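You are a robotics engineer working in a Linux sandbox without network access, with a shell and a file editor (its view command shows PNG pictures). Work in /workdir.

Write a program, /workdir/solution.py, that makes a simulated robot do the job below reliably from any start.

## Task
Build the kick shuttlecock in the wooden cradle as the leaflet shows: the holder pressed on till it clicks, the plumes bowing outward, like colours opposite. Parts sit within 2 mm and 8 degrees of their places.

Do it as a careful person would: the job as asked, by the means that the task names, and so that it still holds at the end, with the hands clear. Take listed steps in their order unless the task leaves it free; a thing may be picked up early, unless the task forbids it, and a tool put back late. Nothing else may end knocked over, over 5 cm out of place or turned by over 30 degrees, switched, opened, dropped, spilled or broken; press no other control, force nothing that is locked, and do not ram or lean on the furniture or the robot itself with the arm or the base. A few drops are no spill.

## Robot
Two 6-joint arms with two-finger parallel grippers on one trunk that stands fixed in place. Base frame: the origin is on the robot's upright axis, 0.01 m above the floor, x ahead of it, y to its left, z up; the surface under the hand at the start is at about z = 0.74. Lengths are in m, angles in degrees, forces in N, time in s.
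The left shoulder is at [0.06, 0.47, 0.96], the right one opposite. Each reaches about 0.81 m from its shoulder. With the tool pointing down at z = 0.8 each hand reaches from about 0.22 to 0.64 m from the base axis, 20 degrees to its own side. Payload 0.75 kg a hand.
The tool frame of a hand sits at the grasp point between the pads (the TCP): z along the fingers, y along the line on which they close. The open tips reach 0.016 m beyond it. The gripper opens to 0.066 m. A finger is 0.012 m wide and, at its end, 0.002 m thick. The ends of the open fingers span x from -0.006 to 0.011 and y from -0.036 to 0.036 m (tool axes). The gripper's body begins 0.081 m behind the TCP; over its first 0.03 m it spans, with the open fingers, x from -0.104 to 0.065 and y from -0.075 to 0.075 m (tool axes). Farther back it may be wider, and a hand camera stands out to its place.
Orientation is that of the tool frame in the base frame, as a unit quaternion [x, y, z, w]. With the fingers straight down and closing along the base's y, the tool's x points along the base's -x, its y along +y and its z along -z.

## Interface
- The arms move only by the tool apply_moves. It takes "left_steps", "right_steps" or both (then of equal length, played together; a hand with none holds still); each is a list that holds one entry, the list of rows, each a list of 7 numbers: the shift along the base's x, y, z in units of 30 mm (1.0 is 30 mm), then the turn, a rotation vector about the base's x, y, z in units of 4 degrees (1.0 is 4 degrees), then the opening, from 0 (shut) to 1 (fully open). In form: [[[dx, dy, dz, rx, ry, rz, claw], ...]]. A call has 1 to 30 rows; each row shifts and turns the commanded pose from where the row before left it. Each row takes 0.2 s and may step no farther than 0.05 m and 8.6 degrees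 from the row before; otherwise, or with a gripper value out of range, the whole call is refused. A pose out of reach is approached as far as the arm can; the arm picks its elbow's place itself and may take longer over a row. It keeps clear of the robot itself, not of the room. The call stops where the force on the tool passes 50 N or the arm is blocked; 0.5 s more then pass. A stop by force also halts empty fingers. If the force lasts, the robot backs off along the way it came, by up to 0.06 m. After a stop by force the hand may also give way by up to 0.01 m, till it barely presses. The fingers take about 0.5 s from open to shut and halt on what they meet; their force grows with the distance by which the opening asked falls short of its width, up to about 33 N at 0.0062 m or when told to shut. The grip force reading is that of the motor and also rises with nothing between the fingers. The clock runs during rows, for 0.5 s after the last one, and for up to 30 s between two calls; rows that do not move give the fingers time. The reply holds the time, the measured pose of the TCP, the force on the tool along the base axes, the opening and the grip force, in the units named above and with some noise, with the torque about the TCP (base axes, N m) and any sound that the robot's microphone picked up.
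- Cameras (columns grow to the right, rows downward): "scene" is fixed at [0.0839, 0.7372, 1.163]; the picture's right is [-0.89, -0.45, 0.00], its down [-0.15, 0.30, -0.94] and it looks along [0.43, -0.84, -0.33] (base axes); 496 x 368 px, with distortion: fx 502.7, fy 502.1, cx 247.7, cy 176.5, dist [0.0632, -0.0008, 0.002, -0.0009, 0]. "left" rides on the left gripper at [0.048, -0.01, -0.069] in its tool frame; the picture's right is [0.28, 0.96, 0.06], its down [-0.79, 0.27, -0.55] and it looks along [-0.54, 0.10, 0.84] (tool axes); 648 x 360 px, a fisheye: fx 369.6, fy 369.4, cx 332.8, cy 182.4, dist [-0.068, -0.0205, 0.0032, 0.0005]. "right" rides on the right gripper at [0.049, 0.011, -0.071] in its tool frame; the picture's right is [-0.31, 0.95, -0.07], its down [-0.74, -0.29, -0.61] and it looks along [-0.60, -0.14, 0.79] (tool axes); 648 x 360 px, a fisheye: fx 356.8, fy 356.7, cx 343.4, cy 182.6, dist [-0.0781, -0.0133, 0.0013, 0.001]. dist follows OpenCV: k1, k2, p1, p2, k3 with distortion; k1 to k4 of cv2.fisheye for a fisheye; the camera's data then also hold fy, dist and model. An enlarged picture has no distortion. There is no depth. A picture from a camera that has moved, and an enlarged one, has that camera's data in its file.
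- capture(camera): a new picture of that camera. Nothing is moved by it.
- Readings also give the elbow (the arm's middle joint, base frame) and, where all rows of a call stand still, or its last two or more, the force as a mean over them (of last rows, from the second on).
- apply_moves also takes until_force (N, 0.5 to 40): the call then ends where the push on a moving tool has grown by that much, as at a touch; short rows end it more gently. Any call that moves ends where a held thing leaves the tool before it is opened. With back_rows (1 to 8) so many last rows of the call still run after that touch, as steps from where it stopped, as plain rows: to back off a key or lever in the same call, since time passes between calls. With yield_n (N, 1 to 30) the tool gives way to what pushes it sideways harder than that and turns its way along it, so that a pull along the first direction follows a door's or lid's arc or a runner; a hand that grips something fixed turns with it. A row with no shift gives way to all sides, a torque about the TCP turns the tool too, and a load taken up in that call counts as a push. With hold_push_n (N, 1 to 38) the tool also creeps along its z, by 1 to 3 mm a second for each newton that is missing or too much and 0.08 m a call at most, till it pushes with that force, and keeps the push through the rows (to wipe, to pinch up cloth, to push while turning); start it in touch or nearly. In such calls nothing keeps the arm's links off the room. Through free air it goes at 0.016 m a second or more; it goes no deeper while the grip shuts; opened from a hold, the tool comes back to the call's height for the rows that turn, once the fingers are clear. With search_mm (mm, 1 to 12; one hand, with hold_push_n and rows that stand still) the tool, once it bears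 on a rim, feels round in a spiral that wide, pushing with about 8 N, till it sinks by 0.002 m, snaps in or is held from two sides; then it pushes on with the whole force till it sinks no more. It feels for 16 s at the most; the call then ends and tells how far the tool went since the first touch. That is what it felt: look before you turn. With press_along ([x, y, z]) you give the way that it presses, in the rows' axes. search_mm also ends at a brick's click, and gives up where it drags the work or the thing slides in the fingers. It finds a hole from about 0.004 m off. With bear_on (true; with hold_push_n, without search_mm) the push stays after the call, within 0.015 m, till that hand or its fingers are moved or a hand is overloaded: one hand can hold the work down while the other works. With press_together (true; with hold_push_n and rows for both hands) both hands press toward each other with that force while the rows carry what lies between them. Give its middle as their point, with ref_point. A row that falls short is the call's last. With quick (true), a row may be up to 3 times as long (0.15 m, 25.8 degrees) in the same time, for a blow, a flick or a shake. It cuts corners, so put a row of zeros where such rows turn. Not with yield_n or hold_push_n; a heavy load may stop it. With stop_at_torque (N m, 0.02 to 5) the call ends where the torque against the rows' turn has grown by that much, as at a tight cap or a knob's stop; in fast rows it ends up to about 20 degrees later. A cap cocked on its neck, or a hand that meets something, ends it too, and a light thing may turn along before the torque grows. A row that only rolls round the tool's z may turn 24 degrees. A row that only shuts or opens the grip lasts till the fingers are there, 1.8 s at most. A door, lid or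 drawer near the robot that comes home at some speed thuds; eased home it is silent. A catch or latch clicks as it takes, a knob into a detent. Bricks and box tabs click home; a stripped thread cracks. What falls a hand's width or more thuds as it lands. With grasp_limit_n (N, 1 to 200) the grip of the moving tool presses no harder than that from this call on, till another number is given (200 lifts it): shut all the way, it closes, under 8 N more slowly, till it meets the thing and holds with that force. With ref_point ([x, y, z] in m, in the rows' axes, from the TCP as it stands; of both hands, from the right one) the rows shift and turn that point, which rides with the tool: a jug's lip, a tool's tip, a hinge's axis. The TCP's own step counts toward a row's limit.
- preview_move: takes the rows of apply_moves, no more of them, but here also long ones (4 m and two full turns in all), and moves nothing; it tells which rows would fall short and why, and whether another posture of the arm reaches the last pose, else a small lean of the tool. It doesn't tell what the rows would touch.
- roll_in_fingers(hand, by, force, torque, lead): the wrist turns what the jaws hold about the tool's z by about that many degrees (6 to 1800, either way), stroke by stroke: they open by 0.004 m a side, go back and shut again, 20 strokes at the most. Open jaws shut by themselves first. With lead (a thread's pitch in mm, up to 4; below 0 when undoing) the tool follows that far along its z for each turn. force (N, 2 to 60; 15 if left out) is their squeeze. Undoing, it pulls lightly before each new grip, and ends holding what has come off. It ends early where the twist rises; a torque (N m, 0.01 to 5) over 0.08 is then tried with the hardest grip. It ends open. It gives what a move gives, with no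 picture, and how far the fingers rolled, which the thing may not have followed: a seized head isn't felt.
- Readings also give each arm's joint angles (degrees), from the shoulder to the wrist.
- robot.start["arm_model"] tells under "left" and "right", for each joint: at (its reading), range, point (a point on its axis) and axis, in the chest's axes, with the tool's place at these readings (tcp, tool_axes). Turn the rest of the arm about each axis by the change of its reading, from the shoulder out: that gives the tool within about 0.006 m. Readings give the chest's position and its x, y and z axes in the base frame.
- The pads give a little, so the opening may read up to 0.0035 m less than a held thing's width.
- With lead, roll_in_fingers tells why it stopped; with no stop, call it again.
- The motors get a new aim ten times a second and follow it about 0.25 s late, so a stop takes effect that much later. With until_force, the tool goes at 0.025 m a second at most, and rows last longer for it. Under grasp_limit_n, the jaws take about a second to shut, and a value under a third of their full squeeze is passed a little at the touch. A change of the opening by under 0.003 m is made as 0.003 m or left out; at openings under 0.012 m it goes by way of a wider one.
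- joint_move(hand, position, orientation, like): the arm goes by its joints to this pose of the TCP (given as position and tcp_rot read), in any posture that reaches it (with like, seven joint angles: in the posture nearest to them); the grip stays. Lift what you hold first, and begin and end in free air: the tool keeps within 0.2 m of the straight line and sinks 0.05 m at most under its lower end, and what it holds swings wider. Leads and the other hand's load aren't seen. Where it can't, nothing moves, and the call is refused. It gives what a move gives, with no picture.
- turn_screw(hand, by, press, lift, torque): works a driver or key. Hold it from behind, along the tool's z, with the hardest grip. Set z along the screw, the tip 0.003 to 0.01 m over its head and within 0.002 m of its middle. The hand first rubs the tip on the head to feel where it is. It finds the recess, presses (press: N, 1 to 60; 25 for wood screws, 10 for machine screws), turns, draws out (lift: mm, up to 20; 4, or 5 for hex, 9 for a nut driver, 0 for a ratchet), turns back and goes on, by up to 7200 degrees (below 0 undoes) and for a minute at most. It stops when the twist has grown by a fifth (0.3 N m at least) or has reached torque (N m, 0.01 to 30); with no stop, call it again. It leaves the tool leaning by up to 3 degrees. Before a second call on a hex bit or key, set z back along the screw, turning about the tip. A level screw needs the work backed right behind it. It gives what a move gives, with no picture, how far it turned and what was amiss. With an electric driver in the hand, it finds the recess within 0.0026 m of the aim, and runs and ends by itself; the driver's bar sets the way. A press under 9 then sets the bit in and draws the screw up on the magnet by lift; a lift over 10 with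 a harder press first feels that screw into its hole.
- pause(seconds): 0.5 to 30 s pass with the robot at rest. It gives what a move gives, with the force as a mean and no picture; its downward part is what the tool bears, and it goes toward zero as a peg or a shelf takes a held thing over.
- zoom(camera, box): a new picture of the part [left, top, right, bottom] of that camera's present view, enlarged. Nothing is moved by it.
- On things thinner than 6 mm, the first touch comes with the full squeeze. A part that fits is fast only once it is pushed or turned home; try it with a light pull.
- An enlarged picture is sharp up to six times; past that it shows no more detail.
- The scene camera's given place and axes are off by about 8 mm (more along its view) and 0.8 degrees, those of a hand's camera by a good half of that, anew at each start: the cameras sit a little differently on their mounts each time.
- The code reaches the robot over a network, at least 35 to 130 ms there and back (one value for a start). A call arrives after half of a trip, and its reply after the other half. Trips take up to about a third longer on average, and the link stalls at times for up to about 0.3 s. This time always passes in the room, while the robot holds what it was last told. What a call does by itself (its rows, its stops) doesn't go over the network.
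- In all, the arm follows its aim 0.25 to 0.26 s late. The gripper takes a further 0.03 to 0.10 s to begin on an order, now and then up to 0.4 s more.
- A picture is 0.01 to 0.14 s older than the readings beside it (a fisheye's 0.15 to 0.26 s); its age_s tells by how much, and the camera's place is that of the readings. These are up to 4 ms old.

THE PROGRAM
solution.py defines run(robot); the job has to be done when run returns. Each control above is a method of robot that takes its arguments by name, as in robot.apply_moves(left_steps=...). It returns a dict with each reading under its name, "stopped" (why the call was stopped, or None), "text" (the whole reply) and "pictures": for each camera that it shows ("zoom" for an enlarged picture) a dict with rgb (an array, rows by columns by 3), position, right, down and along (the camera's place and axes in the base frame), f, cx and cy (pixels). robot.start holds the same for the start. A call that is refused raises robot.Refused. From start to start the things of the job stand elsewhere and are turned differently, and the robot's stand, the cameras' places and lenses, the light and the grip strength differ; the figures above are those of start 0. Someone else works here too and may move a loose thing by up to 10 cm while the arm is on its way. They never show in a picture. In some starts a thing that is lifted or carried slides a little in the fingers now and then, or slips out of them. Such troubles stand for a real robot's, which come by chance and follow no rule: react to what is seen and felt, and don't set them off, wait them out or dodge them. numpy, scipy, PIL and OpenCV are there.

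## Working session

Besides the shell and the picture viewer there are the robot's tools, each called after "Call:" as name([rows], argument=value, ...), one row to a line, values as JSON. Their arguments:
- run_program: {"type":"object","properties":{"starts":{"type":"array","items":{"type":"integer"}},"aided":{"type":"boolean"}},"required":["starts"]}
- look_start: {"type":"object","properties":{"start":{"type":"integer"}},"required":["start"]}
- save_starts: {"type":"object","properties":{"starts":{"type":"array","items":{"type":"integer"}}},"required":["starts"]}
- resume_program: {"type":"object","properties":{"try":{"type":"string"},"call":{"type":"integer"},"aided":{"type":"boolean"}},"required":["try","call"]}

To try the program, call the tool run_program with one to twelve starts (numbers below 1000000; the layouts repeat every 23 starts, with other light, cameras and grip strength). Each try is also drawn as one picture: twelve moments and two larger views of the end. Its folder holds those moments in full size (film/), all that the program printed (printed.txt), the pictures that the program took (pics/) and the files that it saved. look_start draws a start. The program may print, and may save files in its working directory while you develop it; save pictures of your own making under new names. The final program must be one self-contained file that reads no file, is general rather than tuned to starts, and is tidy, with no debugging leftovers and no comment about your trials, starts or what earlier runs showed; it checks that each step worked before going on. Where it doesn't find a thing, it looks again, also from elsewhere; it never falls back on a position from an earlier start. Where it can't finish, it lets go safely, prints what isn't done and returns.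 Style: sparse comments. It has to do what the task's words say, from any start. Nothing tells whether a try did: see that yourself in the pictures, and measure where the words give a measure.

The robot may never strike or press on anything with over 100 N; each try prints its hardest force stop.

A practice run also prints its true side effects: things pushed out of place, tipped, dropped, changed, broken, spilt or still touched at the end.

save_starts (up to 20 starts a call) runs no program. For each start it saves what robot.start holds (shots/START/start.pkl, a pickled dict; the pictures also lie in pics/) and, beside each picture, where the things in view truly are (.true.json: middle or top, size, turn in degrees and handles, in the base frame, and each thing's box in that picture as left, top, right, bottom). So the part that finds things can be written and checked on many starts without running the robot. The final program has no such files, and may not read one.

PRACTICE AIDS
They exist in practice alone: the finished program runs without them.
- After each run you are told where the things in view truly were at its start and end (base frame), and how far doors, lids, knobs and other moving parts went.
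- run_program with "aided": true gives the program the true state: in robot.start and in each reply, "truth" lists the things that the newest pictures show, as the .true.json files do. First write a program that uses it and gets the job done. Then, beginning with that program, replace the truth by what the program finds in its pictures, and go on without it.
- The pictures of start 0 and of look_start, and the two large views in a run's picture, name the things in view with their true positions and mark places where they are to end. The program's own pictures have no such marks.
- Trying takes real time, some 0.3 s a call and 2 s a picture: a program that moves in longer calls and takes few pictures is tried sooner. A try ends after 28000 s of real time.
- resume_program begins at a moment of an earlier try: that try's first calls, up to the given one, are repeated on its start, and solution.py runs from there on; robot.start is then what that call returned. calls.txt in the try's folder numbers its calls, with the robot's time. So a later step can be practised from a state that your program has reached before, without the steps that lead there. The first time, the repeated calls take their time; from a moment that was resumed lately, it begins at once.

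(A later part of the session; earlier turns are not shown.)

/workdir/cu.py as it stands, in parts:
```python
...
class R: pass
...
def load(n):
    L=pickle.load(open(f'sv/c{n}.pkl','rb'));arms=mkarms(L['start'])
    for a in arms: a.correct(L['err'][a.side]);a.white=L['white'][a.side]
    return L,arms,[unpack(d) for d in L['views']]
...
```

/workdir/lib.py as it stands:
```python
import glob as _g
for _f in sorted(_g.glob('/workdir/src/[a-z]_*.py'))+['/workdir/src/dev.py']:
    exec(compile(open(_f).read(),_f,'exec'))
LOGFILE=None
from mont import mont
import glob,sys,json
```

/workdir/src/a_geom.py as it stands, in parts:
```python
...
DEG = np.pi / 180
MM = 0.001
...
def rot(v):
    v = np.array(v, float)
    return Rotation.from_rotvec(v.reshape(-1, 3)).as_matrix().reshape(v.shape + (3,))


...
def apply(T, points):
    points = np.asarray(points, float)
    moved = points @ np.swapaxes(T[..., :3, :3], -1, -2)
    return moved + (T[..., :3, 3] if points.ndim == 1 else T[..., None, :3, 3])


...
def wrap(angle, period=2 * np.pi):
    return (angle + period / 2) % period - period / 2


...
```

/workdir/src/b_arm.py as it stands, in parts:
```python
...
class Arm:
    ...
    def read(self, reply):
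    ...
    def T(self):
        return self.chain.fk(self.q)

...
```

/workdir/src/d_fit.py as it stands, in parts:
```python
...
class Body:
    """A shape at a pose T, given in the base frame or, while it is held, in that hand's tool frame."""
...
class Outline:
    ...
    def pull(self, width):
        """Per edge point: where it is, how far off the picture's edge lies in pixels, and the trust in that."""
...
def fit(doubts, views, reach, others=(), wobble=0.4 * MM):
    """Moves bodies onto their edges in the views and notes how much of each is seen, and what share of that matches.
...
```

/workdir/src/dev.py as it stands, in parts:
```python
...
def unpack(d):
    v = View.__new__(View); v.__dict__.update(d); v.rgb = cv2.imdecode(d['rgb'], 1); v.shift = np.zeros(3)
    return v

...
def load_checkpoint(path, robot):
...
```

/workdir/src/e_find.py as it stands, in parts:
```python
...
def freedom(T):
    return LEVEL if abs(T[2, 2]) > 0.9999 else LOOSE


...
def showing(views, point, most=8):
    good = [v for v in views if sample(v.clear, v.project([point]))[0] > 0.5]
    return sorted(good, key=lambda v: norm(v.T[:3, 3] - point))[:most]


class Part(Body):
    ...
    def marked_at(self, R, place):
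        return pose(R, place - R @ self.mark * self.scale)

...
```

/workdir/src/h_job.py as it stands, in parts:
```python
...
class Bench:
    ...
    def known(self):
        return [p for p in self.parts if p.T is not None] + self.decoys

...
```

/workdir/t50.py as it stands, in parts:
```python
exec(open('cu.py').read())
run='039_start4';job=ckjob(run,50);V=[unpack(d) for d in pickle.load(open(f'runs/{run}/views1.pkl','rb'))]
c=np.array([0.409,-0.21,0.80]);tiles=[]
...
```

```bash
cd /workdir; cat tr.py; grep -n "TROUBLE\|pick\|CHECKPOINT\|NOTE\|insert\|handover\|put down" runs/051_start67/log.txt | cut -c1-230
```

```text
import sys,re
# tr.py run:start t0 t1 : log lines between times
r,s=sys.argv[1].split(':');a,b=int(sys.argv[2]),int(sys.argv[3])
for l in open(f'runs/{r}_start{s}/log.txt'):
    m=re.match(r'\[(\d+)\]',l)
    if m and a<=int(m[1])<=b:
        l=re.sub(r'(\d\.\d)\d+(?=[^\[]*\])',r'\1',l);l=re.sub(r'(\d\.\d\d)\d+',r'\1',l);l=re.sub(r'\s+',' ',l).replace('[ ','[').replace(' ]',']').replace(' plume','')
        if 'refit' in l and len(sys.argv)<5: l=re.sub(r'\] \[[^\]]*\] #','] #',l)
        print(l[:170])
12:[352] CHECKPOINT 54 survey 1 of 26 views
14:[354] pick rubber foot right 0.258 0.017 [-0.   -0.   18.16] [ 0.22  0.26 -0.94] [52.28 50.13 64.86  0.01 46.4   4.54]
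24:[393] CHECKPOINT 71 held rubber foot
27:[415] insert rubber foot right 0.0244453048922365 [28.9  31.45 89.97  8.73 52.26 -9.26] [ 41.25  55.45  59.06  63.02  48.83 -50.82]
42:[451] CHECKPOINT 103 done rubber foot
44:[496] pick steel washer right 0.52 0.037 [ 0.   -0.    0.98] [ 0.11  0.13 -0.98] [41.56 47.66 68.07  2.76 55.78 -7.7 ]
52:[516] CHECKPOINT 117 held steel washer
55:[532] insert steel washer right 0.1655332805603644 [ 30.07  31.21  90.32   4.98  52.03 -20.2 ] [ 41.48  51.04  68.22  87.8   39.42 113.81]
64:[559] CHECKPOINT 138 done steel washer
66:[560] pick red disc right 0.258 0.045 [0.   0.   1.47] [-0.  0. -1.] [46.8  43.54 75.44  1.13 62.41 -1.63]
74:[581] CHECKPOINT 161 held red disc
77:[600] insert red disc right 0.06747662124903124 [31.12 35.6  81.1   0.68 64.81 12.87] [ 39.9   53.6   68.03  90.2   40.59 154.52]
89:[637] CHECKPOINT 189 done red disc
91:[640] pick yellow disc right 0.855 0.045 [ 0.   -0.    1.47] [ 0.28  0.2  -0.94] [38.79 53.59 58.03 -0.81 49.92  6.42]
99:[659] CHECKPOINT 204 held yellow disc
102:[677] insert yellow disc right 0.3172009914804395 [ 24.    31.89  90.57  23.86  54.69 -82.43] [49.64 55.16 56.49 57.61 33.41 11.63]
111:[705] CHECKPOINT 228 done yellow disc
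113:[707] pick feather holder right 6.607 0.033 [ 0.    0.   16.68] [-0.34  0.01 -0.94] [ 30.24  20.05 128.52  14.53  50.97  22.14]
121:[728] handover 1.118 [ 41.97  38.58  86.39 114.02  36.56 132.21] [32.68 29.82 95.56 84.32 41.72 58.7 ] [0.46 0.04 0.93] [ 0.    0.   16.68]
131:[775] handover 0.991 [ 39.92  29.43  77.73  36.9   42.01 -73.2 ] [  35.66   38.58   74.03   78.64   50.99 -108.65] [0.47 0.03 0.96] [ 0.    0.   16.68]
138:[820] TROUBLE the feather holder is not where it was expected build>mount>regrasp>hand_over>close_on
144:[826] handover 1.005 [ 40.41  43.53  63.51  36.47  59.86 -62.31] [  37.89   40.18   97.18  123.82   50.75 -129.5 ] [0.45 0.01 0.89] [ 0.    0.   16.68]
154:[880]   NOTE 622.5 None thud
157:[898] TROUBLE the feather holder is not where it was expected build>mount>regrasp>hand_over>check_hold
164:[929] TROUBLE the feather holder is not where it was expected build>free_hands>check_hold
165:[937] put down feather holder 0.986 [ 0.33 -0.61 -0.72  0.32 -0.15  0.79] 0.028 0.035
171:[1065] CHECKPOINT 398 survey 2 of 26 views
173:[1078] pick feather holder left 3.518 0.033 [ 0.   -0.   16.68] [ 0.31 -0.19 -0.93] [40.57 47.54 72.79 -7.59 39.16 21.9 ]
181:[1103] handover 1.032 [ 49.64  46.88  57.99   2.6   38.9  -42.95] [ 25.68  50.21  78.96  95.89  68.08 123.53] [ 0.49 -0.04  0.89] [ 0.    0.   16.68]
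191:[1142] CHECKPOINT 431 held feather holder
194:[1178] insert feather holder right 0.19196517341117364 [ 31.72  34.56  80.24   0.61  66.85 -32.09] [ 41.42  53.13  58.8   61.    49.77 -47.48]
233:[1717] TROUBLE the feather holder does not go in build>mount>insert
242:[1766] CHECKPOINT 526 held feather holder
245:[1801] insert feather holder right 0.2020656430052332 [30.96 34.68 80.31  0.84 66.75 48.62] [ 70.67  56.11  57.63 -63.98  31.84  76.1 ]
282:[2198] TROUBLE the feather holder does not go in build>mount>insert
289:[2226] CHECKPOINT 598 held feather holder
292:[2258] insert feather holder right 0.28551791181609487 [  31.35   33.74   81.6     1.39   65.97 -126.41] [ 68.    46.31  57.97 -32.49  43.15   0.36]
329:[2667] TROUBLE the feather holder does not go in build>mount>insert
330:[2698] put down feather holder 1.027 [ 0.02 -0.67 -0.75  0.32 -0.21  0.79] 0.029 0.036
336:[2803] CHECKPOINT 735 survey 3 of 26 views
338:[2804] pick feather holder right 6.589 0.033 [-0.    0.   16.68] [-0.14 -0.1  -0.99] [ 40.34  27.56 110.28   2.1   53.42   5.43]
346:[2824] handover 0.965 [  60.83   42.12   84.91 -119.84   37.73   -9.7 ] [25.22 50.53 73.54 86.39 77.63  4.42] [0.46 0.05 0.91] [-0.    0.   16.68]
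356:[2857] handover 0.87 [ 31.12  49.46  58.85  41.59  69.53 -76.62] [ 38.1   55.41  63.05  87.89  47.5  -93.67] [0.49 0.07 0.87] [-0.   -0.   16.68]
364:[2906] TROUBLE the feather holder is not where it was expected build>mount>regrasp>hand_over>check_hold
370:[3002] CHECKPOINT 858 survey 4 of 26 views
372:[3003] pick feather holder left 3.475 0.033 [ 0.    0.   16.68] [-0.15  0.1  -0.98] [47.96 46.06 73.83  0.39 70.82 25.2 ]
380:[3027] handover 0.96 [  26.91   43.55   95.54  101.73   59.47 -133.35] [  40.7    52.43   72.86  105.65   43.24 -113.93] [0.47 0.08 0.86] [ 0.    0.   16.68]
392:[3096] TROUBLE the feather holder is not where it was expected build>mount>regrasp>hand_over>check_hold
399:[3121] TROUBLE the feather holder is not where it was expected build>free_hands>check_hold
400:[3129] put down feather holder 1.086 [ 0.23 -0.55 -0.8   0.31 -0.22  0.78] 0.022 0.037
406:[3225] CHECKPOINT 975 survey 5 of 24 views
408:[3226] pick feather holder left 3.423 0.033 [ 0.    0.   16.68] [-0.17 -0.3  -0.94] [30.12 48.36 71.18 20.69 62.86 69.94]
418:[3256] handover 1.125 [ 31.75  53.8   64.07  86.27  81.92 -33.19] [ 31.45  49.83  77.51 102.82  78.92 -43.62] [0.44 0.01 0.93] [ 0.    0.   16.68]
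428:[3307]   NOTE 2532.0 stopped in row 5 (left hand): the arm was blocked (hand on the other arm); the commanded pose is now the measured one None
429:[3307] TROUBLE the left arm was stopped: stopped in row 5 (left hand): the arm was blocked (hand on the other arm); the commanded pose is now the measured one build>mount>regrasp>hand_over>check_hold>watch>spread>go>swing>play
430:[3308]   NOTE 2533.9 stopped in row 6 (left hand): the arm was blocked (hand on the other arm); the commanded pose is now the measured one thud, thud
431:[3308] TROUBLE the left arm was stopped: stopped in row 6 (left hand): the arm was blocked (hand on the other arm); the commanded pose is now the measured one withdraw>free_hands>put_down>go>swing>play
432:[3309]   NOTE 2535.7 stopped in row 6 (left hand): the arm was blocked (hand on the other arm); the commanded pose is now the measured one None
433:[3309] TROUBLE the left arm was stopped: stopped in row 6 (left hand): the arm was blocked (hand on the other arm); the commanded pose is now the measured one withdraw>free_hands>put_down>go>swing>play
434:[3311]   NOTE 2537.4 stopped in row 6 (left hand): the arm was blocked (hand on the other arm); the commanded pose is now the measured one None
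435:[3311] TROUBLE the left arm was stopped: stopped in row 6 (left hand): the arm was blocked (hand on the other arm); the commanded pose is now the measured one withdraw>free_hands>put_down>go>swing>play
436:[3312]   NOTE 2539.2 stopped in row 6 (left hand): the arm was blocked (hand on the other arm); the commanded pose is now the measured one None
437:[3312] TROUBLE the left arm was stopped: stopped in row 6 (left hand): the arm was blocked (hand on the other arm); the commanded pose is now the measured one withdraw>free_hands>put_down>go>swing>play
```

View /workdir/runs/051_start67/film.png

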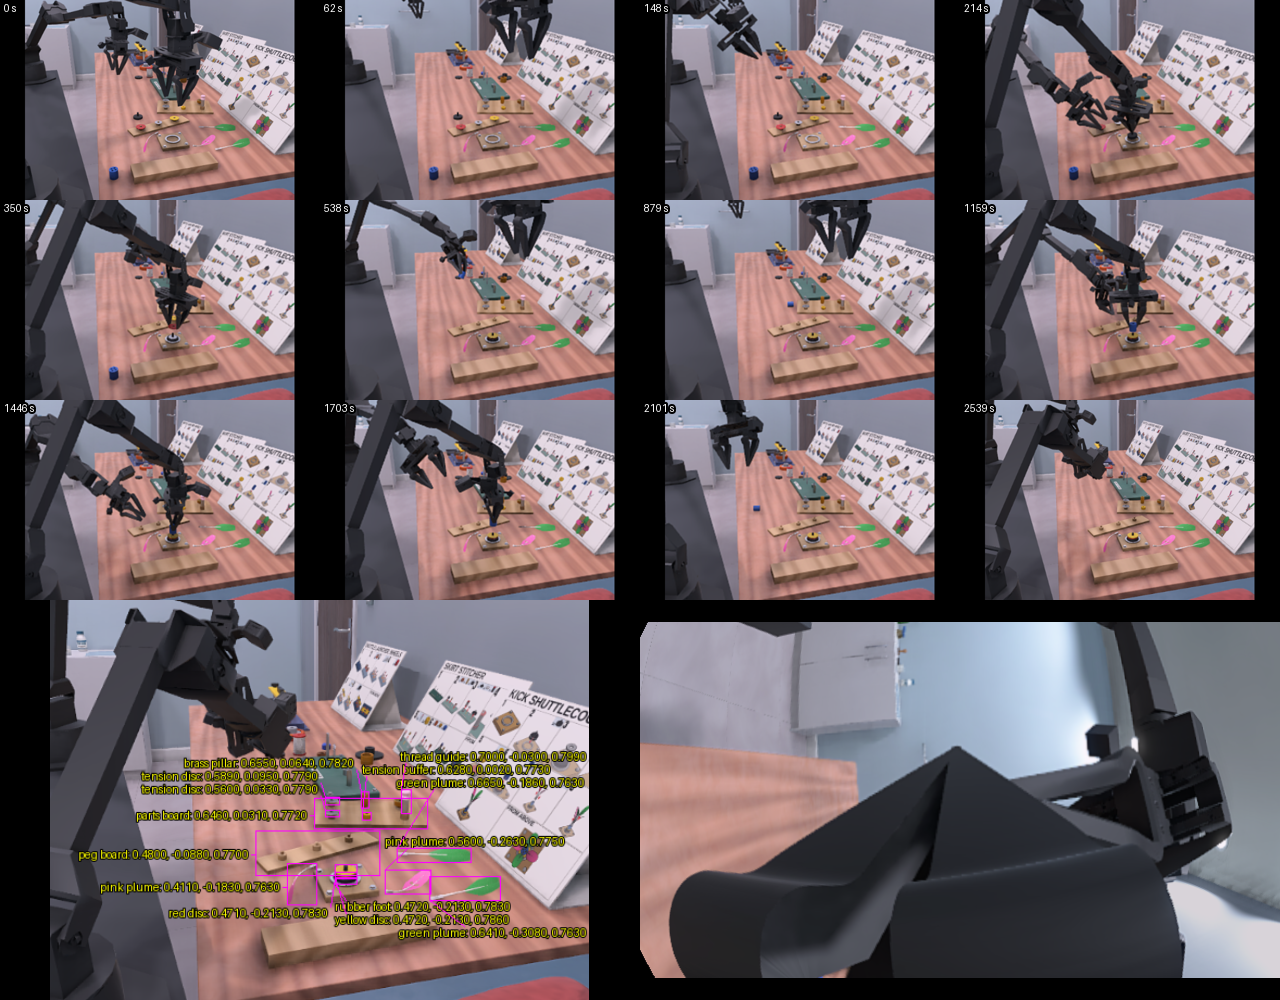

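```bash
cd /workdir && python tr.py 051:67 0 354; python tr.py 051:67 705 940; cat row.py
```

```text
[154] left [-0.5 -0.5 -0.2 1.5 -0.0 2.1 0.6 0.3 -0.0 -0.0 0.5 0.0 4.3 6.5 4.0 -0.2 -0.1 -0.1] [249. 235. 246.] 
[154] right [0.2 0.5 0.0 -0.6 -1.5 -1.5 -0.6 -0.3 0.0 0.0 -0.5 0.0 -2.7 3.2 -0.5 -0.4 0.0 -0.0] [255. 240. 243.] 
[154] calib 785 0.63 [0.3 0.2 0.4 0.4 0.3 0.4] 
[178] cradle [0.7 0.1] 
[194] rubber foot [0.8] 
[214] feather holder [0.7] 
[230] red disc [0.8 0.1] 
[242] yellow disc [0.8 0.1] 
[294] pink [0.8 0.2 0.1 0.1 0.1 0.1 0.1] 
[312] green [0.8 0.6] 
[323] steel washer [0.8 0.8 0.8 0.3 0.2 0.2] 
[352] CHECKPOINT 54 survey 1 of 26 views 
[353] direct [inf 0.0] 
[354] pick rubber foot right 0.25 0.01 [-0. -0. 18.1] [0.2 0.2 -0.9] [52.2 50.1 64.8 0.0 46.4 4.5] 
[705] refit yellow disc 0.74 232 0 [0.6 0.7] #44 
[705] off [-0.0 0.1 -0.0 0.8 -0.0 0.] 
[705] CHECKPOINT 228 done yellow disc 
[707] direct [inf 0.1] 
[707] pick feather holder right 6.60 0.03 [0. 0. 16.6] [-0.3 0.0 -0.9] [30.2 20.0 128.5 14.5 50.9 22.1] 
[716] close feather holder 0.76 126 [-0.1 0.3 1.1 -2.8 -1.3 0.0] #45 
[719] close feather holder 0.61 136 [-0.1 0.5 0.8 -3.4 -1.5 0.0] #46 
[721] close feather holder 0.58 144 [-0.2 0.4 0.7 -3.1 -1.1 0.1] #47 
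[723] close feather holder 0.58 151 [-0.3 0.5 0.6 -3.0 -0.8 0.1] #48 
[727] refit feather holder 0.71 140 0 [] #49 
[727] hold 22.7 [0.0 -0.3 -0.3 -2.4 0.9 -1.3] pinch [0.4 0.4 16.9] 
[727] direct or taken inf 5.21 
[728] handover 1.11 [41.9 38.5 86.3 114.0 36.5 132.2] [32.6 29.8 95.5 84.3 41.7 58.7] [0.4 0.0 0.9] [0. 0. 16.6] 
[751] refit feather holder 0.53 297 30 [] #50 
[751] hold 22.7 [0.1 0.0 -0.1 -1.9 -0.2 0.8] pinch [0.4 0.9 17.1] 
[754] close feather holder 0.40 153 [-0.2 0.9 0.3 -0.7 0.0 0.0] #51 
[758] close feather holder 0.56 93 [-0.0 1.1 0.5 -0.9 0.1 0.1] #52 
[762] close feather holder 0.61 90 [-0.6 0.8 0.8 -2.8 -0.1 -0.0] #53 
[766] close feather holder 0.75 84 [-0.6 1.1 0.6 -1.8 -0.1 -0.0] #54 
[775] refit feather holder 0.67 241 2 [] #55 
[775] hold 22.7 [-0.4 0.7 0.2 0.2 -1.1 1.0] pinch [-0.5 -0.1 16.3] 
[775] direct or taken inf 10.87 
[775] handover 0.99 [39.9 29.4 77.7 36.9 42.0 -73.2] [35.6 38.5 74.0 78.6 50.9 -108.6] [0.4 0.0 0.9] [0. 0. 16.6] 
[803] refit feather holder 0.85 191 0 [] #56 
[803] hold 22.7 [-0.0 -0.0 -0.8 -1.0 -1.9 -1.3] pinch [-0.5 -1.2 15.7] 
[804] close feather holder 0.86 97 [-0.3 -1.6 -0.3 0.2 0.0 0.0] #57 
[807] close feather holder 0.86 97 [-0.5 -1.5 -0.2 -0.0 0.1 0.0] #58 
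[814] close feather holder 0.31 94 [-0.3 -1.2 -1.5 0.8 -0.2 0.1] #59 
[820] close feather holder 0.13 92 [-0.1 -1.2 -1.4 0.7 0.3 0.1] #60 
[820] TROUBLE the feather holder is not where it was expected build>mount>regrasp>hand_over>close_on 
[824] glide off right [-0.1 -19.8 39.4] [-4.6 2.4 -14.2] 
[825] refit feather holder 0.82 99 0 [] #61 
[825] hold 22.7 [-0.0 -0.0 0.0 1.6 -0.2 1.2] pinch [-0.5 -1.2 15.7] 
[826] direct [inf 0.1] 
[826] direct or taken inf 11.45 
[826] handover 1.00 [40.4 43.5 63.5 36.4 59.8 -62.3] [37.8 40.1 97.1 123.8 50.7 -129.5] [0.4 0.0 0.8] [0. 0. 16.6] 
[842] refit feather holder 0.80 197 0 [] #62 
[842] hold 22.7 [-0.0 -0. 0.0 -0.4 -0.2 -0.4] pinch [-0.5 -1.2 15.6] 
[843] close feather holder 0.82 97 [-1.3 -1.1 -0.3 0.4 -0.0 -0.1] #63 
[849] close feather holder 0.80 97 [-1.1 -0.9 -0.3 0.5 0.1 -0.0] #64 
[853] close feather holder 0.44 97 [-1.1 -0.6 -0.9 0.5 0.7 0.0] #65 
[859] close feather holder 0.28 97 [-1.4 -0.4 -1.4 0.8 0.9 0.0] #66 
[872] glide off left [5.1 26.4 36.0] [-19.3 -13.7 -22.2] 
[876] refit feather holder 0.44 183 30 [] #67 
[876] hold 27.8 [-1.6 -3.0 7.4 1.7 -1.2 0.2] pinch [-4.6 -6.1 18.2] 
[880] NOTE 622.5 None thud 
[898] refit feather holder 0.18 388 120 [] #68 
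[898] hold 27.8 [-1.7 -3.0 7.7 0.0 -1.3 -0.4] pinch [-4.8 -6.1 18.2] 
[898] TROUBLE the feather holder is not where it was expected build>mount>regrasp>hand_over>check_hold 
[903] refit feather holder 0.02 105 1 [] #69 
[903] hold 27.8 [-1. -1.1 -0.7 1.3 0.6 -2.0] pinch [-5.1 -6.0 17.1] 
[910] refit feather holder 0.00 314 30 [] #70 
[910] hold 27.8 [-1. -1.1 -0.7 1.3 0.6 -2.0] pinch [-5.1 -6.0 17.1] 
[929] refit feather holder 0.01 514 120 [] #71 
[929] hold 27.8 [0.7 -1.1 -0.7 1.7 2.4 -0.9] pinch [-5.2 -5.9 18.4] 
[929] TROUBLE the feather holder is not where it was expected build>free_hands>check_hold 
[937] put down feather holder 0.98 [0.3 -0.6 -0.7 0.3 -0.1 0.7] 0.02 0.03 
import cv2,numpy as np,sys
tiles=[]
for f in sys.argv[2:]:
    im=cv2.imread(f if '.' in f else 'runs/%s_start%s/s%03d.jpg'%(*f.split(':')[:2],int(f.split(':')[2])))
    if im.shape[0]!=400 or im.shape[1]%400: k=400/max(im.shape[:2]);im=cv2.warpAffine(im,np.array([[k,0,0],[0,k,0]]),(400,400))
    tiles+=np.split(im,im.shape[1]//400,axis=1)
c=int(sys.argv[1])
while len(tiles)%c: tiles.append(tiles[0]*0)
cv2.imwrite('/tmp/m.png',np.vstack([np.hstack(tiles[i:i+c]) for i in range(0,len(tiles),c)]))
im=cv2.imread('/tmp/m.png');k=min(1,1600/im.shape[1]);cv2.imwrite('/tmp/m.png',cv2.resize(im,None,fx=k,fy=k,interpolation=cv2.INTER_AREA))
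```

```bash
cd /workdir && python row.py 5 051:67:45 051:67:46 051:67:48 051:67:49 051:67:50 051:67:51 051:67:54 051:67:55 051:67:56 051:67:57 051:67:58 051:67:59 051:67:60 051:67:64 051:67:65 051:67:66
```

```text
(no output)
```

View /tmp/m.png

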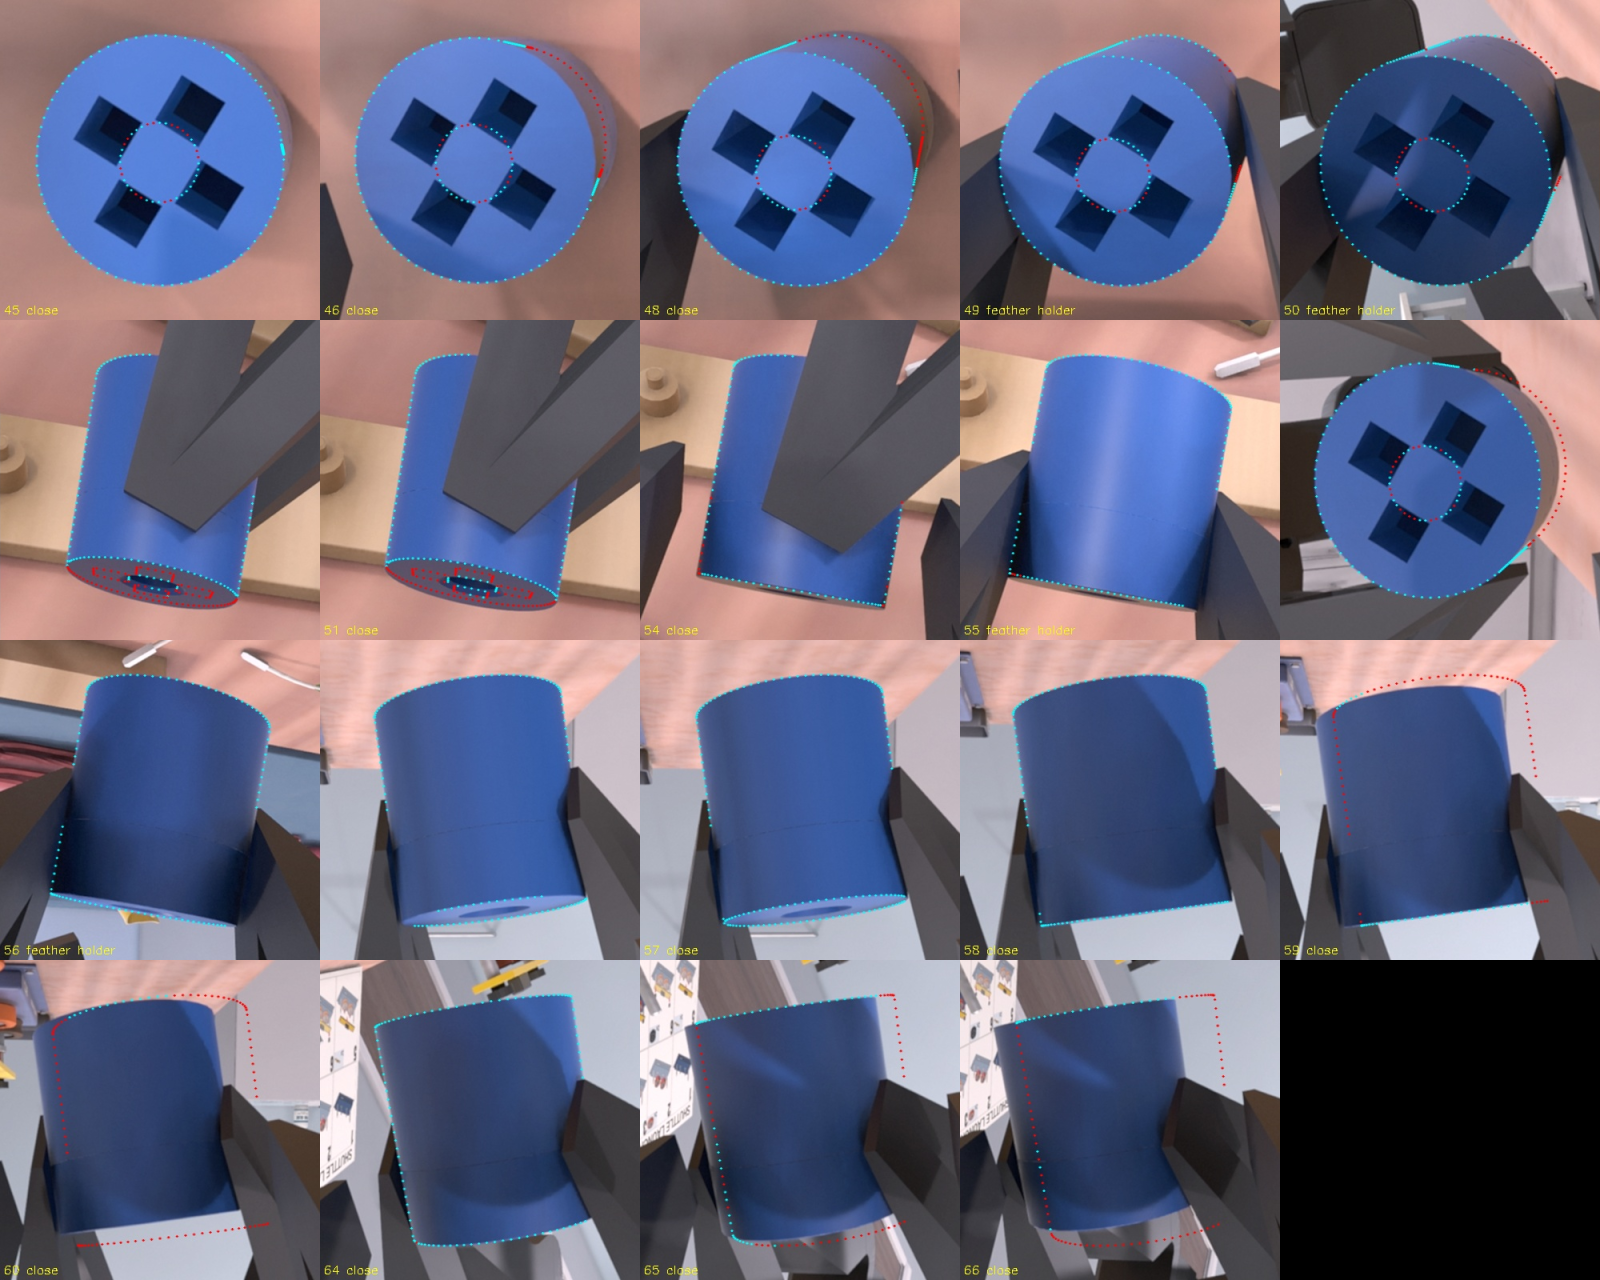

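```bash
cd /workdir; cat cu.py; for f in runs/0{37,39,4,5}*/log.txt; do h=$(grep -m1 "pick feather holder" $f | awk '{print $6}'); m=$(grep -m1 "\] feather holder \[" $f | cut -d'[' -f3); echo -n "$(basename $(dirname $f) | sed 's/_start/:/') $h [$m;  "; done | fold -w 220
```

```text
exec(open('lib.py').read())
class R: pass
def mkarms(start):
    r=R();r.start=start;arms=[Arm(r,s) for s in SIDES];arms[0].other,arms[1].other=arms[1],arms[0];return arms
def load(n):
    L=pickle.load(open(f'sv/c{n}.pkl','rb'));arms=mkarms(L['start'])
    for a in arms: a.correct(L['err'][a.side]);a.white=L['white'][a.side]
    return L,arms,[unpack(d) for d in L['views']]
def upgrade(v,arms):
    v.shift=np.zeros(2);v.joints={s:np.radians([0,-10,90,0,90,0]) for s in SIDES};v.joints[v.side]=v.reading;v.gaps={s:OPEN for s in SIDES};v.locate(arms[SIDES.index(v.side)])
def close0():
    S,arms,_=load(0)
    C=[unpack(d) for d in pickle.load(open('runs/012_start0/log.pkl','rb'))['close']]
    for v in C: upgrade(v,arms)
    for i in range(15,45):
        v=C[i];v.joints['right']=C[i//3*3+2].reading;v.gaps['right']=v.toolgap;v.locate(arms[SIDES.index(v.side)])
    return arms,C,S
def world(n,robot=None,cls=None):
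    W=pickle.load(open(f'/workdir/sv/w{n}.pkl','rb'))
    if robot is None: robot=R();robot.start=W['start']
    b=(cls or Job)(robot);restore(b,W);return b
def zooms(run): return sorted([f for f in glob.glob(f'runs/{run}/pics/*_zoom.png') if '/000_' not in f],key=lambda f:int(f.split('/')[-1].split('_')[0]))
def ckjob(run,n=None):
    f=f'runs/{run}/ck{n}.pkl' if n else sorted(glob.glob(f'runs/{run}/ck*.pkl'),key=lambda f:int(f.split('ck')[-1][:-4]))[-1]
    return load_checkpoint(f,R())
def snapped(run,k,job=None):
    job=job or ckjob(run);S=pickle.load(open(f'runs/{run}/s{k:03d}.pkl','rb'));Z=zooms(run);V=[]
    for d in S['views']:
        v=View.__new__(View);v.__dict__.update(d);f=min(Z[d['number']:d['number']+2],key=lambda f:(lambda J:abs(J['f']-d['f'])+1000*norm(J['position']-(job.arms[d['side']].nominal.fk(d['joints'][d['side']])@job.arms[d['side']].given_mount)[:3,3]))(json.load(open(f[:-3]+'json'))));v.rgb=cv2.imread(f)[...,::-1].copy();V.append(v)
    for p,d in zip(job.parts,S['parts']): p.__dict__.update(d)
    for s,a in job.arms.items(): a.q,a.gap=V[-1].joints[s],V[-1].gaps[s]
    return job,V,S['before']
def picview(job,f,side,gap=None):
    J=json.load(open(f[:-3]+'json'));J['rgb']=cv2.imread(f)[...,::-1].copy();a=job.arms[side]
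    a.q=a.nominal.ik(a.picture_pose(J)@inv(a.given_mount));a.q=a.nominal.refine(a.picture_pose(J)@inv(a.given_mount),a.q)
    if gap is not None: a.gap=gap
    return View(J,a,a.q)
def show(tiles,c=4):
    while len(tiles)%c: tiles.append(tiles[0]*0)
    cv2.imwrite('/tmp/m.png',np.vstack([np.hstack(tiles[i:i+c]) for i in range(0,len(tiles),c)])[...,::-1])
def moves(run):
    out=[]
    with open(f'runs/{run}/moves.pkl','rb') as f:
        while True:
            try: out.append(pickle.load(f))
            except EOFError: return out
037:0 0.391 [0.79];  037:1 0.265 [0.8];  037:10  [0.83];  037:2  [0.8];  037:5 0.387 [0.8];  037:6 0.398 [0.83];  037:7 0.304 [0.82];  037:8 0.268 [0.81];  039:10 0.552 [0.83];  039:12 0.25 [0.81];  039:13 0.424 [0.8];  
039:16 0.228 [0.81];  039:17 0.225 [0.81];  039:18 0.226 [0.8];  039:19 0.265 [0.83];  039:3 0.292 [0.83];  039:4 0.421 [0.84];  039:9 0.402 [0.83];  041:20 0.666 [0.81];  041:21 0.272 [0.72];  041:22 0.192 [0.82];  041:
26  [0.82];  041:27 0.424 [0.81];  041:33 0.534 [0.83];  041:34 0.347 [0.76];  041:36 0.441 [0.78];  041:40 0.23 [0.8];  041:41 0.222 [0.82];  043:26 0.276 [0.81];  044:26 0.283 [0.81];  045:23 0.393 [0.79];  045:24 0.24
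4 [0.83];  045:25 0.467 [0.82];  045:28 0.391 [0.82];  045:29 0.393 [0.83];  045:30 0.311 [0.81];  045:31 0.267 [0.83];  045:32 0.389 [0.83];  045:35 0.247 [0.81];  045:49 0.291 [0.83];  046:28 0.363 [0.8];  047:24 0.244
 [0.83];  047:28 0.388 [0.82];  047:37 0.374 [0.77];  047:38 0.665 [0.83];  047:39 0.216 [0.82];  047:42 0.276 [0.83];  047:43 0.664 [0.82];  047:44 0.257 [0.8];  047:45 0.191 [0.84];  047:49 0.3 [0.83];  048:28  [;  049
:118  [0.83];  049:141  [0.83];  049:164  [0.82];  049:187  [0.81];  049:3  [0.83];  049:49  [0.84];  049:72  [0.83];  049:95  [0.82];  050:210 0.288 [0.82];  050:50 0.413 [0.84];  050:56 0.547 [0.84];  050:59 0.42 [0.77
];  050:60 0.366 [0.79];  050:61 0.636 [0.84];  050:62 0.218 [0.83];  050:63 0.255 [0.79];  050:64 0.224 [0.83];  050:65 0.267 [0.83];  051:233 0.294 [0.83];  051:46 0.392 [0.8];  051:51 0.389 [0.82];  051:57 0.346 [0.81
];  051:66 0.66 [0.81];  051:67 6.607 [0.73];  051:68 0.191 [0.83];  051:73 0.421 [0.84];  051:79 0.549 [0.83];  051:82 0.427 [0.75];  
```

```bash
cd /workdir && cat > t80.py <<'EOF'
exec(open('cu.py').read())
LOGFILE=None
for run in sys.argv[1:]:
    run=run.replace(':','_start')
    cks=sorted(glob.glob(f'runs/{run}/ck*.pkl'),key=lambda f:int(f.split('ck')[-1][:-4]))
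    job=load_checkpoint(cks[0],R());V=[unpack(d) for d in pickle.load(open(f'runs/{run}/views1.pkl','rb'))]
    h=job.holder;mark=apply(h.T,h.mark*h.scale);out=[]
    Rm=h.T[:3,:3] if h.T[2,2]>0 else h.T[:3,:3]@rot([np.pi,0,0])
    near=showing(V,mark)
    for vec in (0,0,0),(0,0,30),(0,0,45),(0,0,60),(180,0,0):
        b=Body(h.shape,h.marked_at(Rm@rot(np.radians(vec)),mark),h.scale)
        fit({b:freedom(b.T)},near,5*MM,[p for p in job.known() if p is not h])
        os_=fit.outlines;hole=np.concatenate([o.body.shape.owner[o.i]<0 for o in os_]);tr=np.concatenate([o.pull(.2*MM)[2]*o.rim for o in os_]);w=np.concatenate([o.weight*o.rim for o in os_])
        out.append(f'{wrap(np.arctan2(b.T[1,0],b.T[0,0]),np.pi/2)/DEG:4.0f} m{b.match:.2f} s{b.seen:3.0f} holes {tr[hole].sum()/w[hole].sum():.2f}')
    print(run,len(near),' | '.join(out),flush=True)
EOF
OMP_NUM_THREADS=1 python t80.py 051:67 041:21 047:44 051:82 041:34 041:36 047:37 050:59 050:60 050:63 045:23 051:46 051:57
```

```text
051_start67 8    4 m0.61 s362 holes 0.39 |  -41 m0.72 s365 holes 0.64 |  -41 m0.72 s365 holes 0.64 |  -41 m0.72 s365 holes 0.64 |   -2 m0.74 s255 holes 0.59
041_start21 6  -41 m0.72 s279 holes 0.67 |  -40 m0.72 s279 holes 0.67 |    6 m0.60 s277 holes 0.38 |  -41 m0.72 s279 holes 0.68 |  -38 m0.72 s196 holes 0.58
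047_start44 8  -41 m0.80 s473 holes 0.76 |  -40 m0.80 s473 holes 0.76 |    4 m0.64 s470 holes 0.37 |  -41 m0.80 s473 holes 0.76 |  -42 m0.80 s328 holes 0.62
051_start82 8    7 m0.75 s510 holes 0.76 |  -40 m0.60 s509 holes 0.42 |  -38 m0.60 s509 holes 0.43 |    7 m0.75 s510 holes 0.75 |    9 m0.72 s348 holes 0.66
041_start34 7    5 m0.76 s354 holes 0.76 |    5 m0.76 s354 holes 0.76 |  -41 m0.61 s355 holes 0.42 |    4 m0.76 s354 holes 0.76 |   -1 m0.74 s244 holes 0.64
041_start36 5    7 m0.77 s265 holes 0.73 |    7 m0.78 s265 holes 0.73 |  -38 m0.62 s267 holes 0.38 |    7 m0.78 s265 holes 0.73 |    7 m0.77 s185 holes 0.58
047_start37 8   43 m0.77 s417 holes 0.74 |   43 m0.77 s417 holes 0.74 |   -3 m0.62 s414 holes 0.39 |   43 m0.77 s416 holes 0.74 |   42 m0.76 s289 holes 0.61
050_start59 8    7 m0.77 s436 holes 0.78 |    8 m0.77 s436 holes 0.78 |  -38 m0.61 s439 holes 0.44 |    7 m0.77 s436 holes 0.78 |    8 m0.74 s297 holes 0.67
050_start60 8   43 m0.79 s392 holes 0.70 |   43 m0.79 s392 holes 0.70 |   -2 m0.66 s390 holes 0.40 |   43 m0.79 s392 holes 0.70 |   44 m0.80 s275 holes 0.58
050_start63 8   35 m0.79 s376 holes 0.78 |   35 m0.79 s377 holes 0.77 |  -10 m0.65 s374 holes 0.44 |   34 m0.79 s376 holes 0.78 |   30 m0.77 s266 holes 0.64
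045_start23 8   21 m0.78 s397 holes 0.76 |   22 m0.78 s398 holes 0.76 |  -24 m0.65 s397 holes 0.45 |   21 m0.79 s397 holes 0.76 |   20 m0.78 s273 holes 0.64
051_start46 7   21 m0.80 s340 holes 0.77 |   22 m0.79 s340 holes 0.77 |  -24 m0.64 s342 holes 0.43 |   21 m0.80 s341 holes 0.77 |   20 m0.78 s238 holes 0.63
051_start57 8    4 m0.81 s424 holes 0.79 |    5 m0.81 s424 holes 0.79 |  -41 m0.63 s424 holes 0.37 |    4 m0.81 s425 holes 0.79 |    7 m0.79 s292 holes 0.64
```

```bash
cd /workdir && python tr.py 051:67 1065 1145; echo; python tr.py 051:67 2803 3310
```

```text
[1065] CHECKPOINT 398 survey 2 of 26 views 
[1077] direct [inf 0.1] 
[1078] pick feather holder left 3.51 0.03 [0. -0. 16.6] [0.3 -0.1 -0.9] [40.5 47.5 72.7 -7.5 39.1 21.9] 
[1094] close feather holder 0.77 172 [-0.3 0.5 1.0 0.3 1.3 0.5] #73 
[1096] close feather holder 0.73 172 [-0.5 0.7 0.5 0.3 1.4 0.5] #74 
[1098] close feather holder 0.61 172 [-0.1 0.7 0.6 0.3 1.4 0.5] #75 
[1099] close feather holder 0.63 172 [-0.3 0.4 0.6 0.3 1.4 0.6] #76 
[1103] refit feather holder 0.72 147 0 [] #77 
[1103] hold 22.7 [-0.6 0.6 -0.5 0.2 0.4 0.0] pinch [-0.5 0.2 17.0] 
[1103] direct or taken inf 2.36 
[1103] handover 1.03 [49.6 46.8 57.9 2.6 38.9 -42.9] [25.6 50.2 78.9 95.8 68.0 123.5] [0.4 -0.0 0.8] [0. 0. 16.6] 
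[1123] refit feather holder 0.57 331 30 [] #78 
[1123] hold 22.7 [0.8 0.0 0.9 -0.0 -2.4 0.1] pinch [-0.4 0.6 17.5] 
[1126] close feather holder 0.43 184 [0.5 -1.4 -0.6 0.0 0.0 -0.0] #79 
[1129] close feather holder 0.44 188 [0.3 -1.4 -0.7 0.2 -0.0 0.0] #80 
[1132] close feather holder 0.44 188 [0.4 -1.2 -0.9 0.2 0.1 0.0] #81 
[1134] close feather holder 0.46 188 [0.5 -1.0 -0.9 0.1 0.2 0.0] #82 
[1142] refit feather holder 0.64 335 11 [] #83 
[1142] hold 22.7 [-0.3 0.4 -0.1 -0.1 0.0 -0.6] pinch [0.5 0.3 16.2] 
[1142] direct or taken 0.19 4.77 
[1142] CHECKPOINT 431 held feather holder 

[2803] CHECKPOINT 735 survey 3 of 26 views 
[2804] direct [inf 0.2] 
[2804] pick feather holder right 6.58 0.03 [-0. 0. 16.6] [-0.1 -0.1 -0.9] [40.3 27.5 110.2 2.1 53.4 5.4] 
[2816] close feather holder 0.67 146 [-0.6 0.3 0.7 -0.6 -1.5 0.0] #148 
[2818] close feather holder 0.67 162 [-0.7 -0.0 0.8 -0.3 -0.7 0.0] #149 
[2819] close feather holder 0.64 165 [-1. 0.3 0.9 -0.1 -0.5 0.0] #150 
[2820] close feather holder 0.60 167 [-0.8 0.2 1.0 -0.0 -0.4 0.0] #151 
[2824] refit feather holder 0.79 143 0 [] #152 
[2824] hold 22.7 [-0.1 0.3 -0.0 -0.4 -0.1 -1.1] pinch [0.1 0.5 16.7] 
[2824] direct or taken inf 5.14 
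[2824] handover 0.96 [60.8 42.1 84.9 -119.8 37.7 -9.7] [25.2 50.5 73.5 86.3 77.6 4.4] [0.4 0.0 0.9] [-0. 0. 16.6] 
[2841] refit feather holder 0.61 318 21 [] #153 
[2841] hold 22.7 [-0.1 0.1 0.5 -0.1 0.5 1.3] pinch [0.2 0.6 16.1] 
[2843] close feather holder 0.43 177 [0.6 -0.3 -0.9 -0.5 0.3 -1.0] #154 
[2845] close feather holder 0.52 94 [0.6 -0.0 -1.2 -0.9 0.4 -1.6] #155 
[2848] close feather holder 0.67 91 [0.2 -0.3 -0.6 -1.7 0.7 -2.7] #156 
[2850] close feather holder 0.71 84 [0.7 -0. -0.8 -1.7 0.6 -2.8] #157 
[2857] refit feather holder 0.76 231 0 [] #158 
[2857] hold 22.7 [-0.4 0.4 0.5 1.5 -3.7 1.] pinch [-0.7 -0.2 16.0] 
[2857] direct or taken inf 11.06 
[2857] handover 0.87 [31.1 49.4 58.8 41.5 69.5 -76.6] [38.1 55.4 63.0 87.8 47.5 -93.6] [0.4 0.0 0.8] [-0. -0. 16.6] 
[2880] refit feather holder 0.80 190 0 [] #159 
[2880] hold 22.7 [0.7 0.2 -2.0 -0.5 0.0 0.2] pinch [-1.7 -2.0 15.2] 
[2881] close feather holder 0.85 96 [-0.7 -0.9 0.0 0.0 -0.1 -0.] #160 
[2884] close feather holder 0.82 100 [-0.8 -0.9 -0.0 0.1 0.0 0.0] #161 
[2890] close feather holder 0.33 96 [-0. -1.4 -1.1 0.8 0.8 0.0] #162 
[2896] close feather holder 0.24 105 [0.4 -1.7 -2.2 1.6 1.8 0.0] #163 
[2905] glide off left [9.9 27.4 34.2] [-5.4 -6.1 -2.0] 
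[2906] TROUBLE the feather holder is not where it was expected build>mount>regrasp>hand_over>check_hold 
[2982] stack #164 
[2982] yellow disc 0.78 211.79 [-0.2 0.2 0.0 0.5 -0.5 -0.0] 
[2992] feather holder [0.8 0.] 
[2993] pink [0.8 0.8] 
[2994] green [0.8 0.7] 
[3002] CHECKPOINT 858 survey 4 of 26 views 
[3003] direct [inf 0.2] 
[3003] pick feather holder left 3.47 0.03 [0. 0. 16.6] [-0.1 0.1 -0.9] [47.9 46.0 73.8 0.3 70.8 25.2] 
[3016] close feather holder 0.71 126 [0.5 0.4 -0.6 -0.2 -1.3 -0.0] #165 
[3019] close feather holder 0.74 162 [0.1 0.5 0.1 0.3 -0.0 -0.0] #166 
[3021] close feather holder 0.59 163 [0.3 0.3 0.0 0.4 0.1 0.] #167 
[3022] close feather holder 0.63 163 [0.3 0.4 -0. 0.4 0.1 -0.0] #168 
[3027] refit feather holder 0.70 137 0 [] #169 
[3027] hold 22.4 [0.4 0.5 -0.8 0.2 -0.0 -0.2] pinch [-0.5 -1.0 16.6] 
[3027] direct or taken inf 8.87 
[3027] handover 0.96 [26.9 43.5 95.5 101.7 59.4 -133.3] [40.7 52.4 72.8 105.6 43.2 -113.9] [0.4 0.0 0.8] [0. 0. 16.6] 
[3044] refit feather holder 0.65 237 9 [] #170 
[3044] hold 22.4 [2.7 -0. 0.7 1.0 -0.7 0.3] pinch [-0.5 -1.0 19.5] 
[3045] close feather holder 0.83 102 [-1.2 -1.2 -0.4 0.1 0.1 -0.0] #171 
[3051] close feather holder 0.81 100 [-1.1 -1.2 -0.7 0.2 0.1 -0.0] #172 
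[3053] close feather holder 0.70 99 [-0.5 -0.3 -0.8 -0.6 0.4 -0.0] #173 
[3059] close feather holder 0.30 99 [-0.8 -0.1 -1.5 -0.2 0.7 -0.0] #174 
[3075] glide off left [-2.9 43.5 11.0] [-19.6 -22.6 -4.5] 
[3078] refit feather holder 0.02 267 30 [] #175 
[3078] hold 32.0 [1.7 1.9 1.0 -0.9 -3.0 2.2] pinch [0.9 -0.7 18.8] 
[3096] refit feather holder 0.01 479 120 [] #176 
[3096] hold 32.0 [1.7 1.9 1.0 -0.9 -3.0 2.2] pinch [0.9 -0.7 18.8] 
[3096] TROUBLE the feather holder is not where it was expected build>mount>regrasp>hand_over>check_hold 
[3100] refit feather holder 0.03 117 1 [] #177 
[3100] hold 32.0 [1.0 -0.3 0.8 0.4 -1.6 -1.1] pinch [1.1 -0.5 20.0] 
[3106] refit feather holder 0.01 308 30 [] #178 
[3106] hold 32.0 [1.0 -0.3 0.8 0.4 -1.6 -1.1] pinch [1.1 -0.5 20.0] 
[3121] refit feather holder 0.00 517 120 [] #179 
[3121] hold 32.0 [1.0 -0.3 0.8 0.4 -1.5 -1.1] pinch [1.1 -0.5 20.0] 
[3121] TROUBLE the feather holder is not where it was expected build>free_hands>check_hold 
[3129] put down feather holder 1.08 [0.2 -0.5 -0.8 0.3 -0.2 0.7] 0.02 0.03 
[3204] stack #180 
[3204] yellow disc 0.79 135.71 [-0.2 0.2 0.0 0.5 -0.5 -0.0] 
[3216] feather holder [0.7 0. 0.] 
[3217] pink [0.8 0.8] 
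[3218] green [0.8 0.7] 
[3225] CHECKPOINT 975 survey 5 of 24 views 
[3226] direct [inf 0.2] 
[3226] pick feather holder left 3.42 0.03 [0. 0. 16.6] [-0.1 -0.3 -0.9] [30.1 48.3 71.1 20.6 62.8 69.9] 
[3239] close feather holder 0.83 119 [-0.2 0.1 0.8 -0.2 0.0 0.1] #181 
[3242] close feather holder 0.82 123 [-0.4 0.3 0.5 -0.1 -0.0 0.1] #182 
[3244] close feather holder 0.60 124 [-0.2 0.5 -0.1 0.3 -0.3 0.1] #183 
[3246] close feather holder 0.73 124 [-0.2 0.5 -0.4 0.5 -0.4 0.2] #184 
[3250] refit feather holder 0.69 104 0 [] #185 
[3250] hold 22.7 [0.3 0.7 0.0 -0.2 1.8 0.1] pinch [0.4 -0.9 16.1] 
[3256] refit feather holder 0.73 246 0 [] #186 
[3256] hold 22.7 [0.9 0.5 -0.5 -0.4 2.0 -0.3] pinch [0.5 -0.3 16.4] 
[3256] direct or taken inf 9.50 
[3256] handover 1.12 [31.7 53.8 64.0 86.2 81.9 -33.1] [31.4 49.8 77.5 102.8 78.9 -43.6] [0.4 0.0 0.9] [0. 0. 16.6] 
[3275] refit feather holder 0.72 199 0 [] #187 
[3275] hold 22.7 [0.4 -0.0 -0.3 0.0 0.3 -0.2] pinch [0.6 0.0 16.7] 
[3276] close feather holder 0.66 96 [-0.2 -1.5 0.2 0.0 0.0 0.0] #188 
[3278] close feather holder 0.59 102 [-0.3 -1.6 0.6 0.0 0.1 -0.0] #189 
[3280] close feather holder 0.60 101 [-0.6 -1.2 0.4 0. 0.2 0.0] #190 
[3286] close feather holder 0.56 99 [-0.0 -0.6 -0.3 -0.1 0.3 0.9] #191 
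[3301] glide off left [18.9 40.6 3.8] [-30.7 -28.8 -2.5] 
[3304] refit feather holder 0.40 215 30 [] #192 
[3304] hold 31.7 [-2.0 0.4 2.5 -0.1 -4.6 0.4] pinch [0.2 2.3 17.2] 
[3307] NOTE 2532.0 stopped in row 5 (left hand): the arm was blocked (hand on the other arm); the commanded pose is now the measured one None 
[3307] TROUBLE the left arm was stopped: stopped in row 5 (left hand): the arm was blocked (hand on the other arm); the commanded pose is now the measured one build>mount
[3308] NOTE 2533.9 stopped in row 6 (left hand): the arm was blocked (hand on the other arm); the commanded pose is now the measured one thud, thud 
[3308] TROUBLE the left arm was stopped: stopped in row 6 (left hand): the arm was blocked (hand on the other arm); the commanded pose is now the measured one withdraw>fr
[3309] NOTE 2535.7 stopped in row 6 (left hand): the arm was blocked (hand on the other arm); the commanded pose is now the measured one None 
[3309] TROUBLE the left arm was stopped: stopped in row 6 (left hand): the arm was blocked (hand on the other arm); the commanded pose is now the measured one withdraw>fr
```

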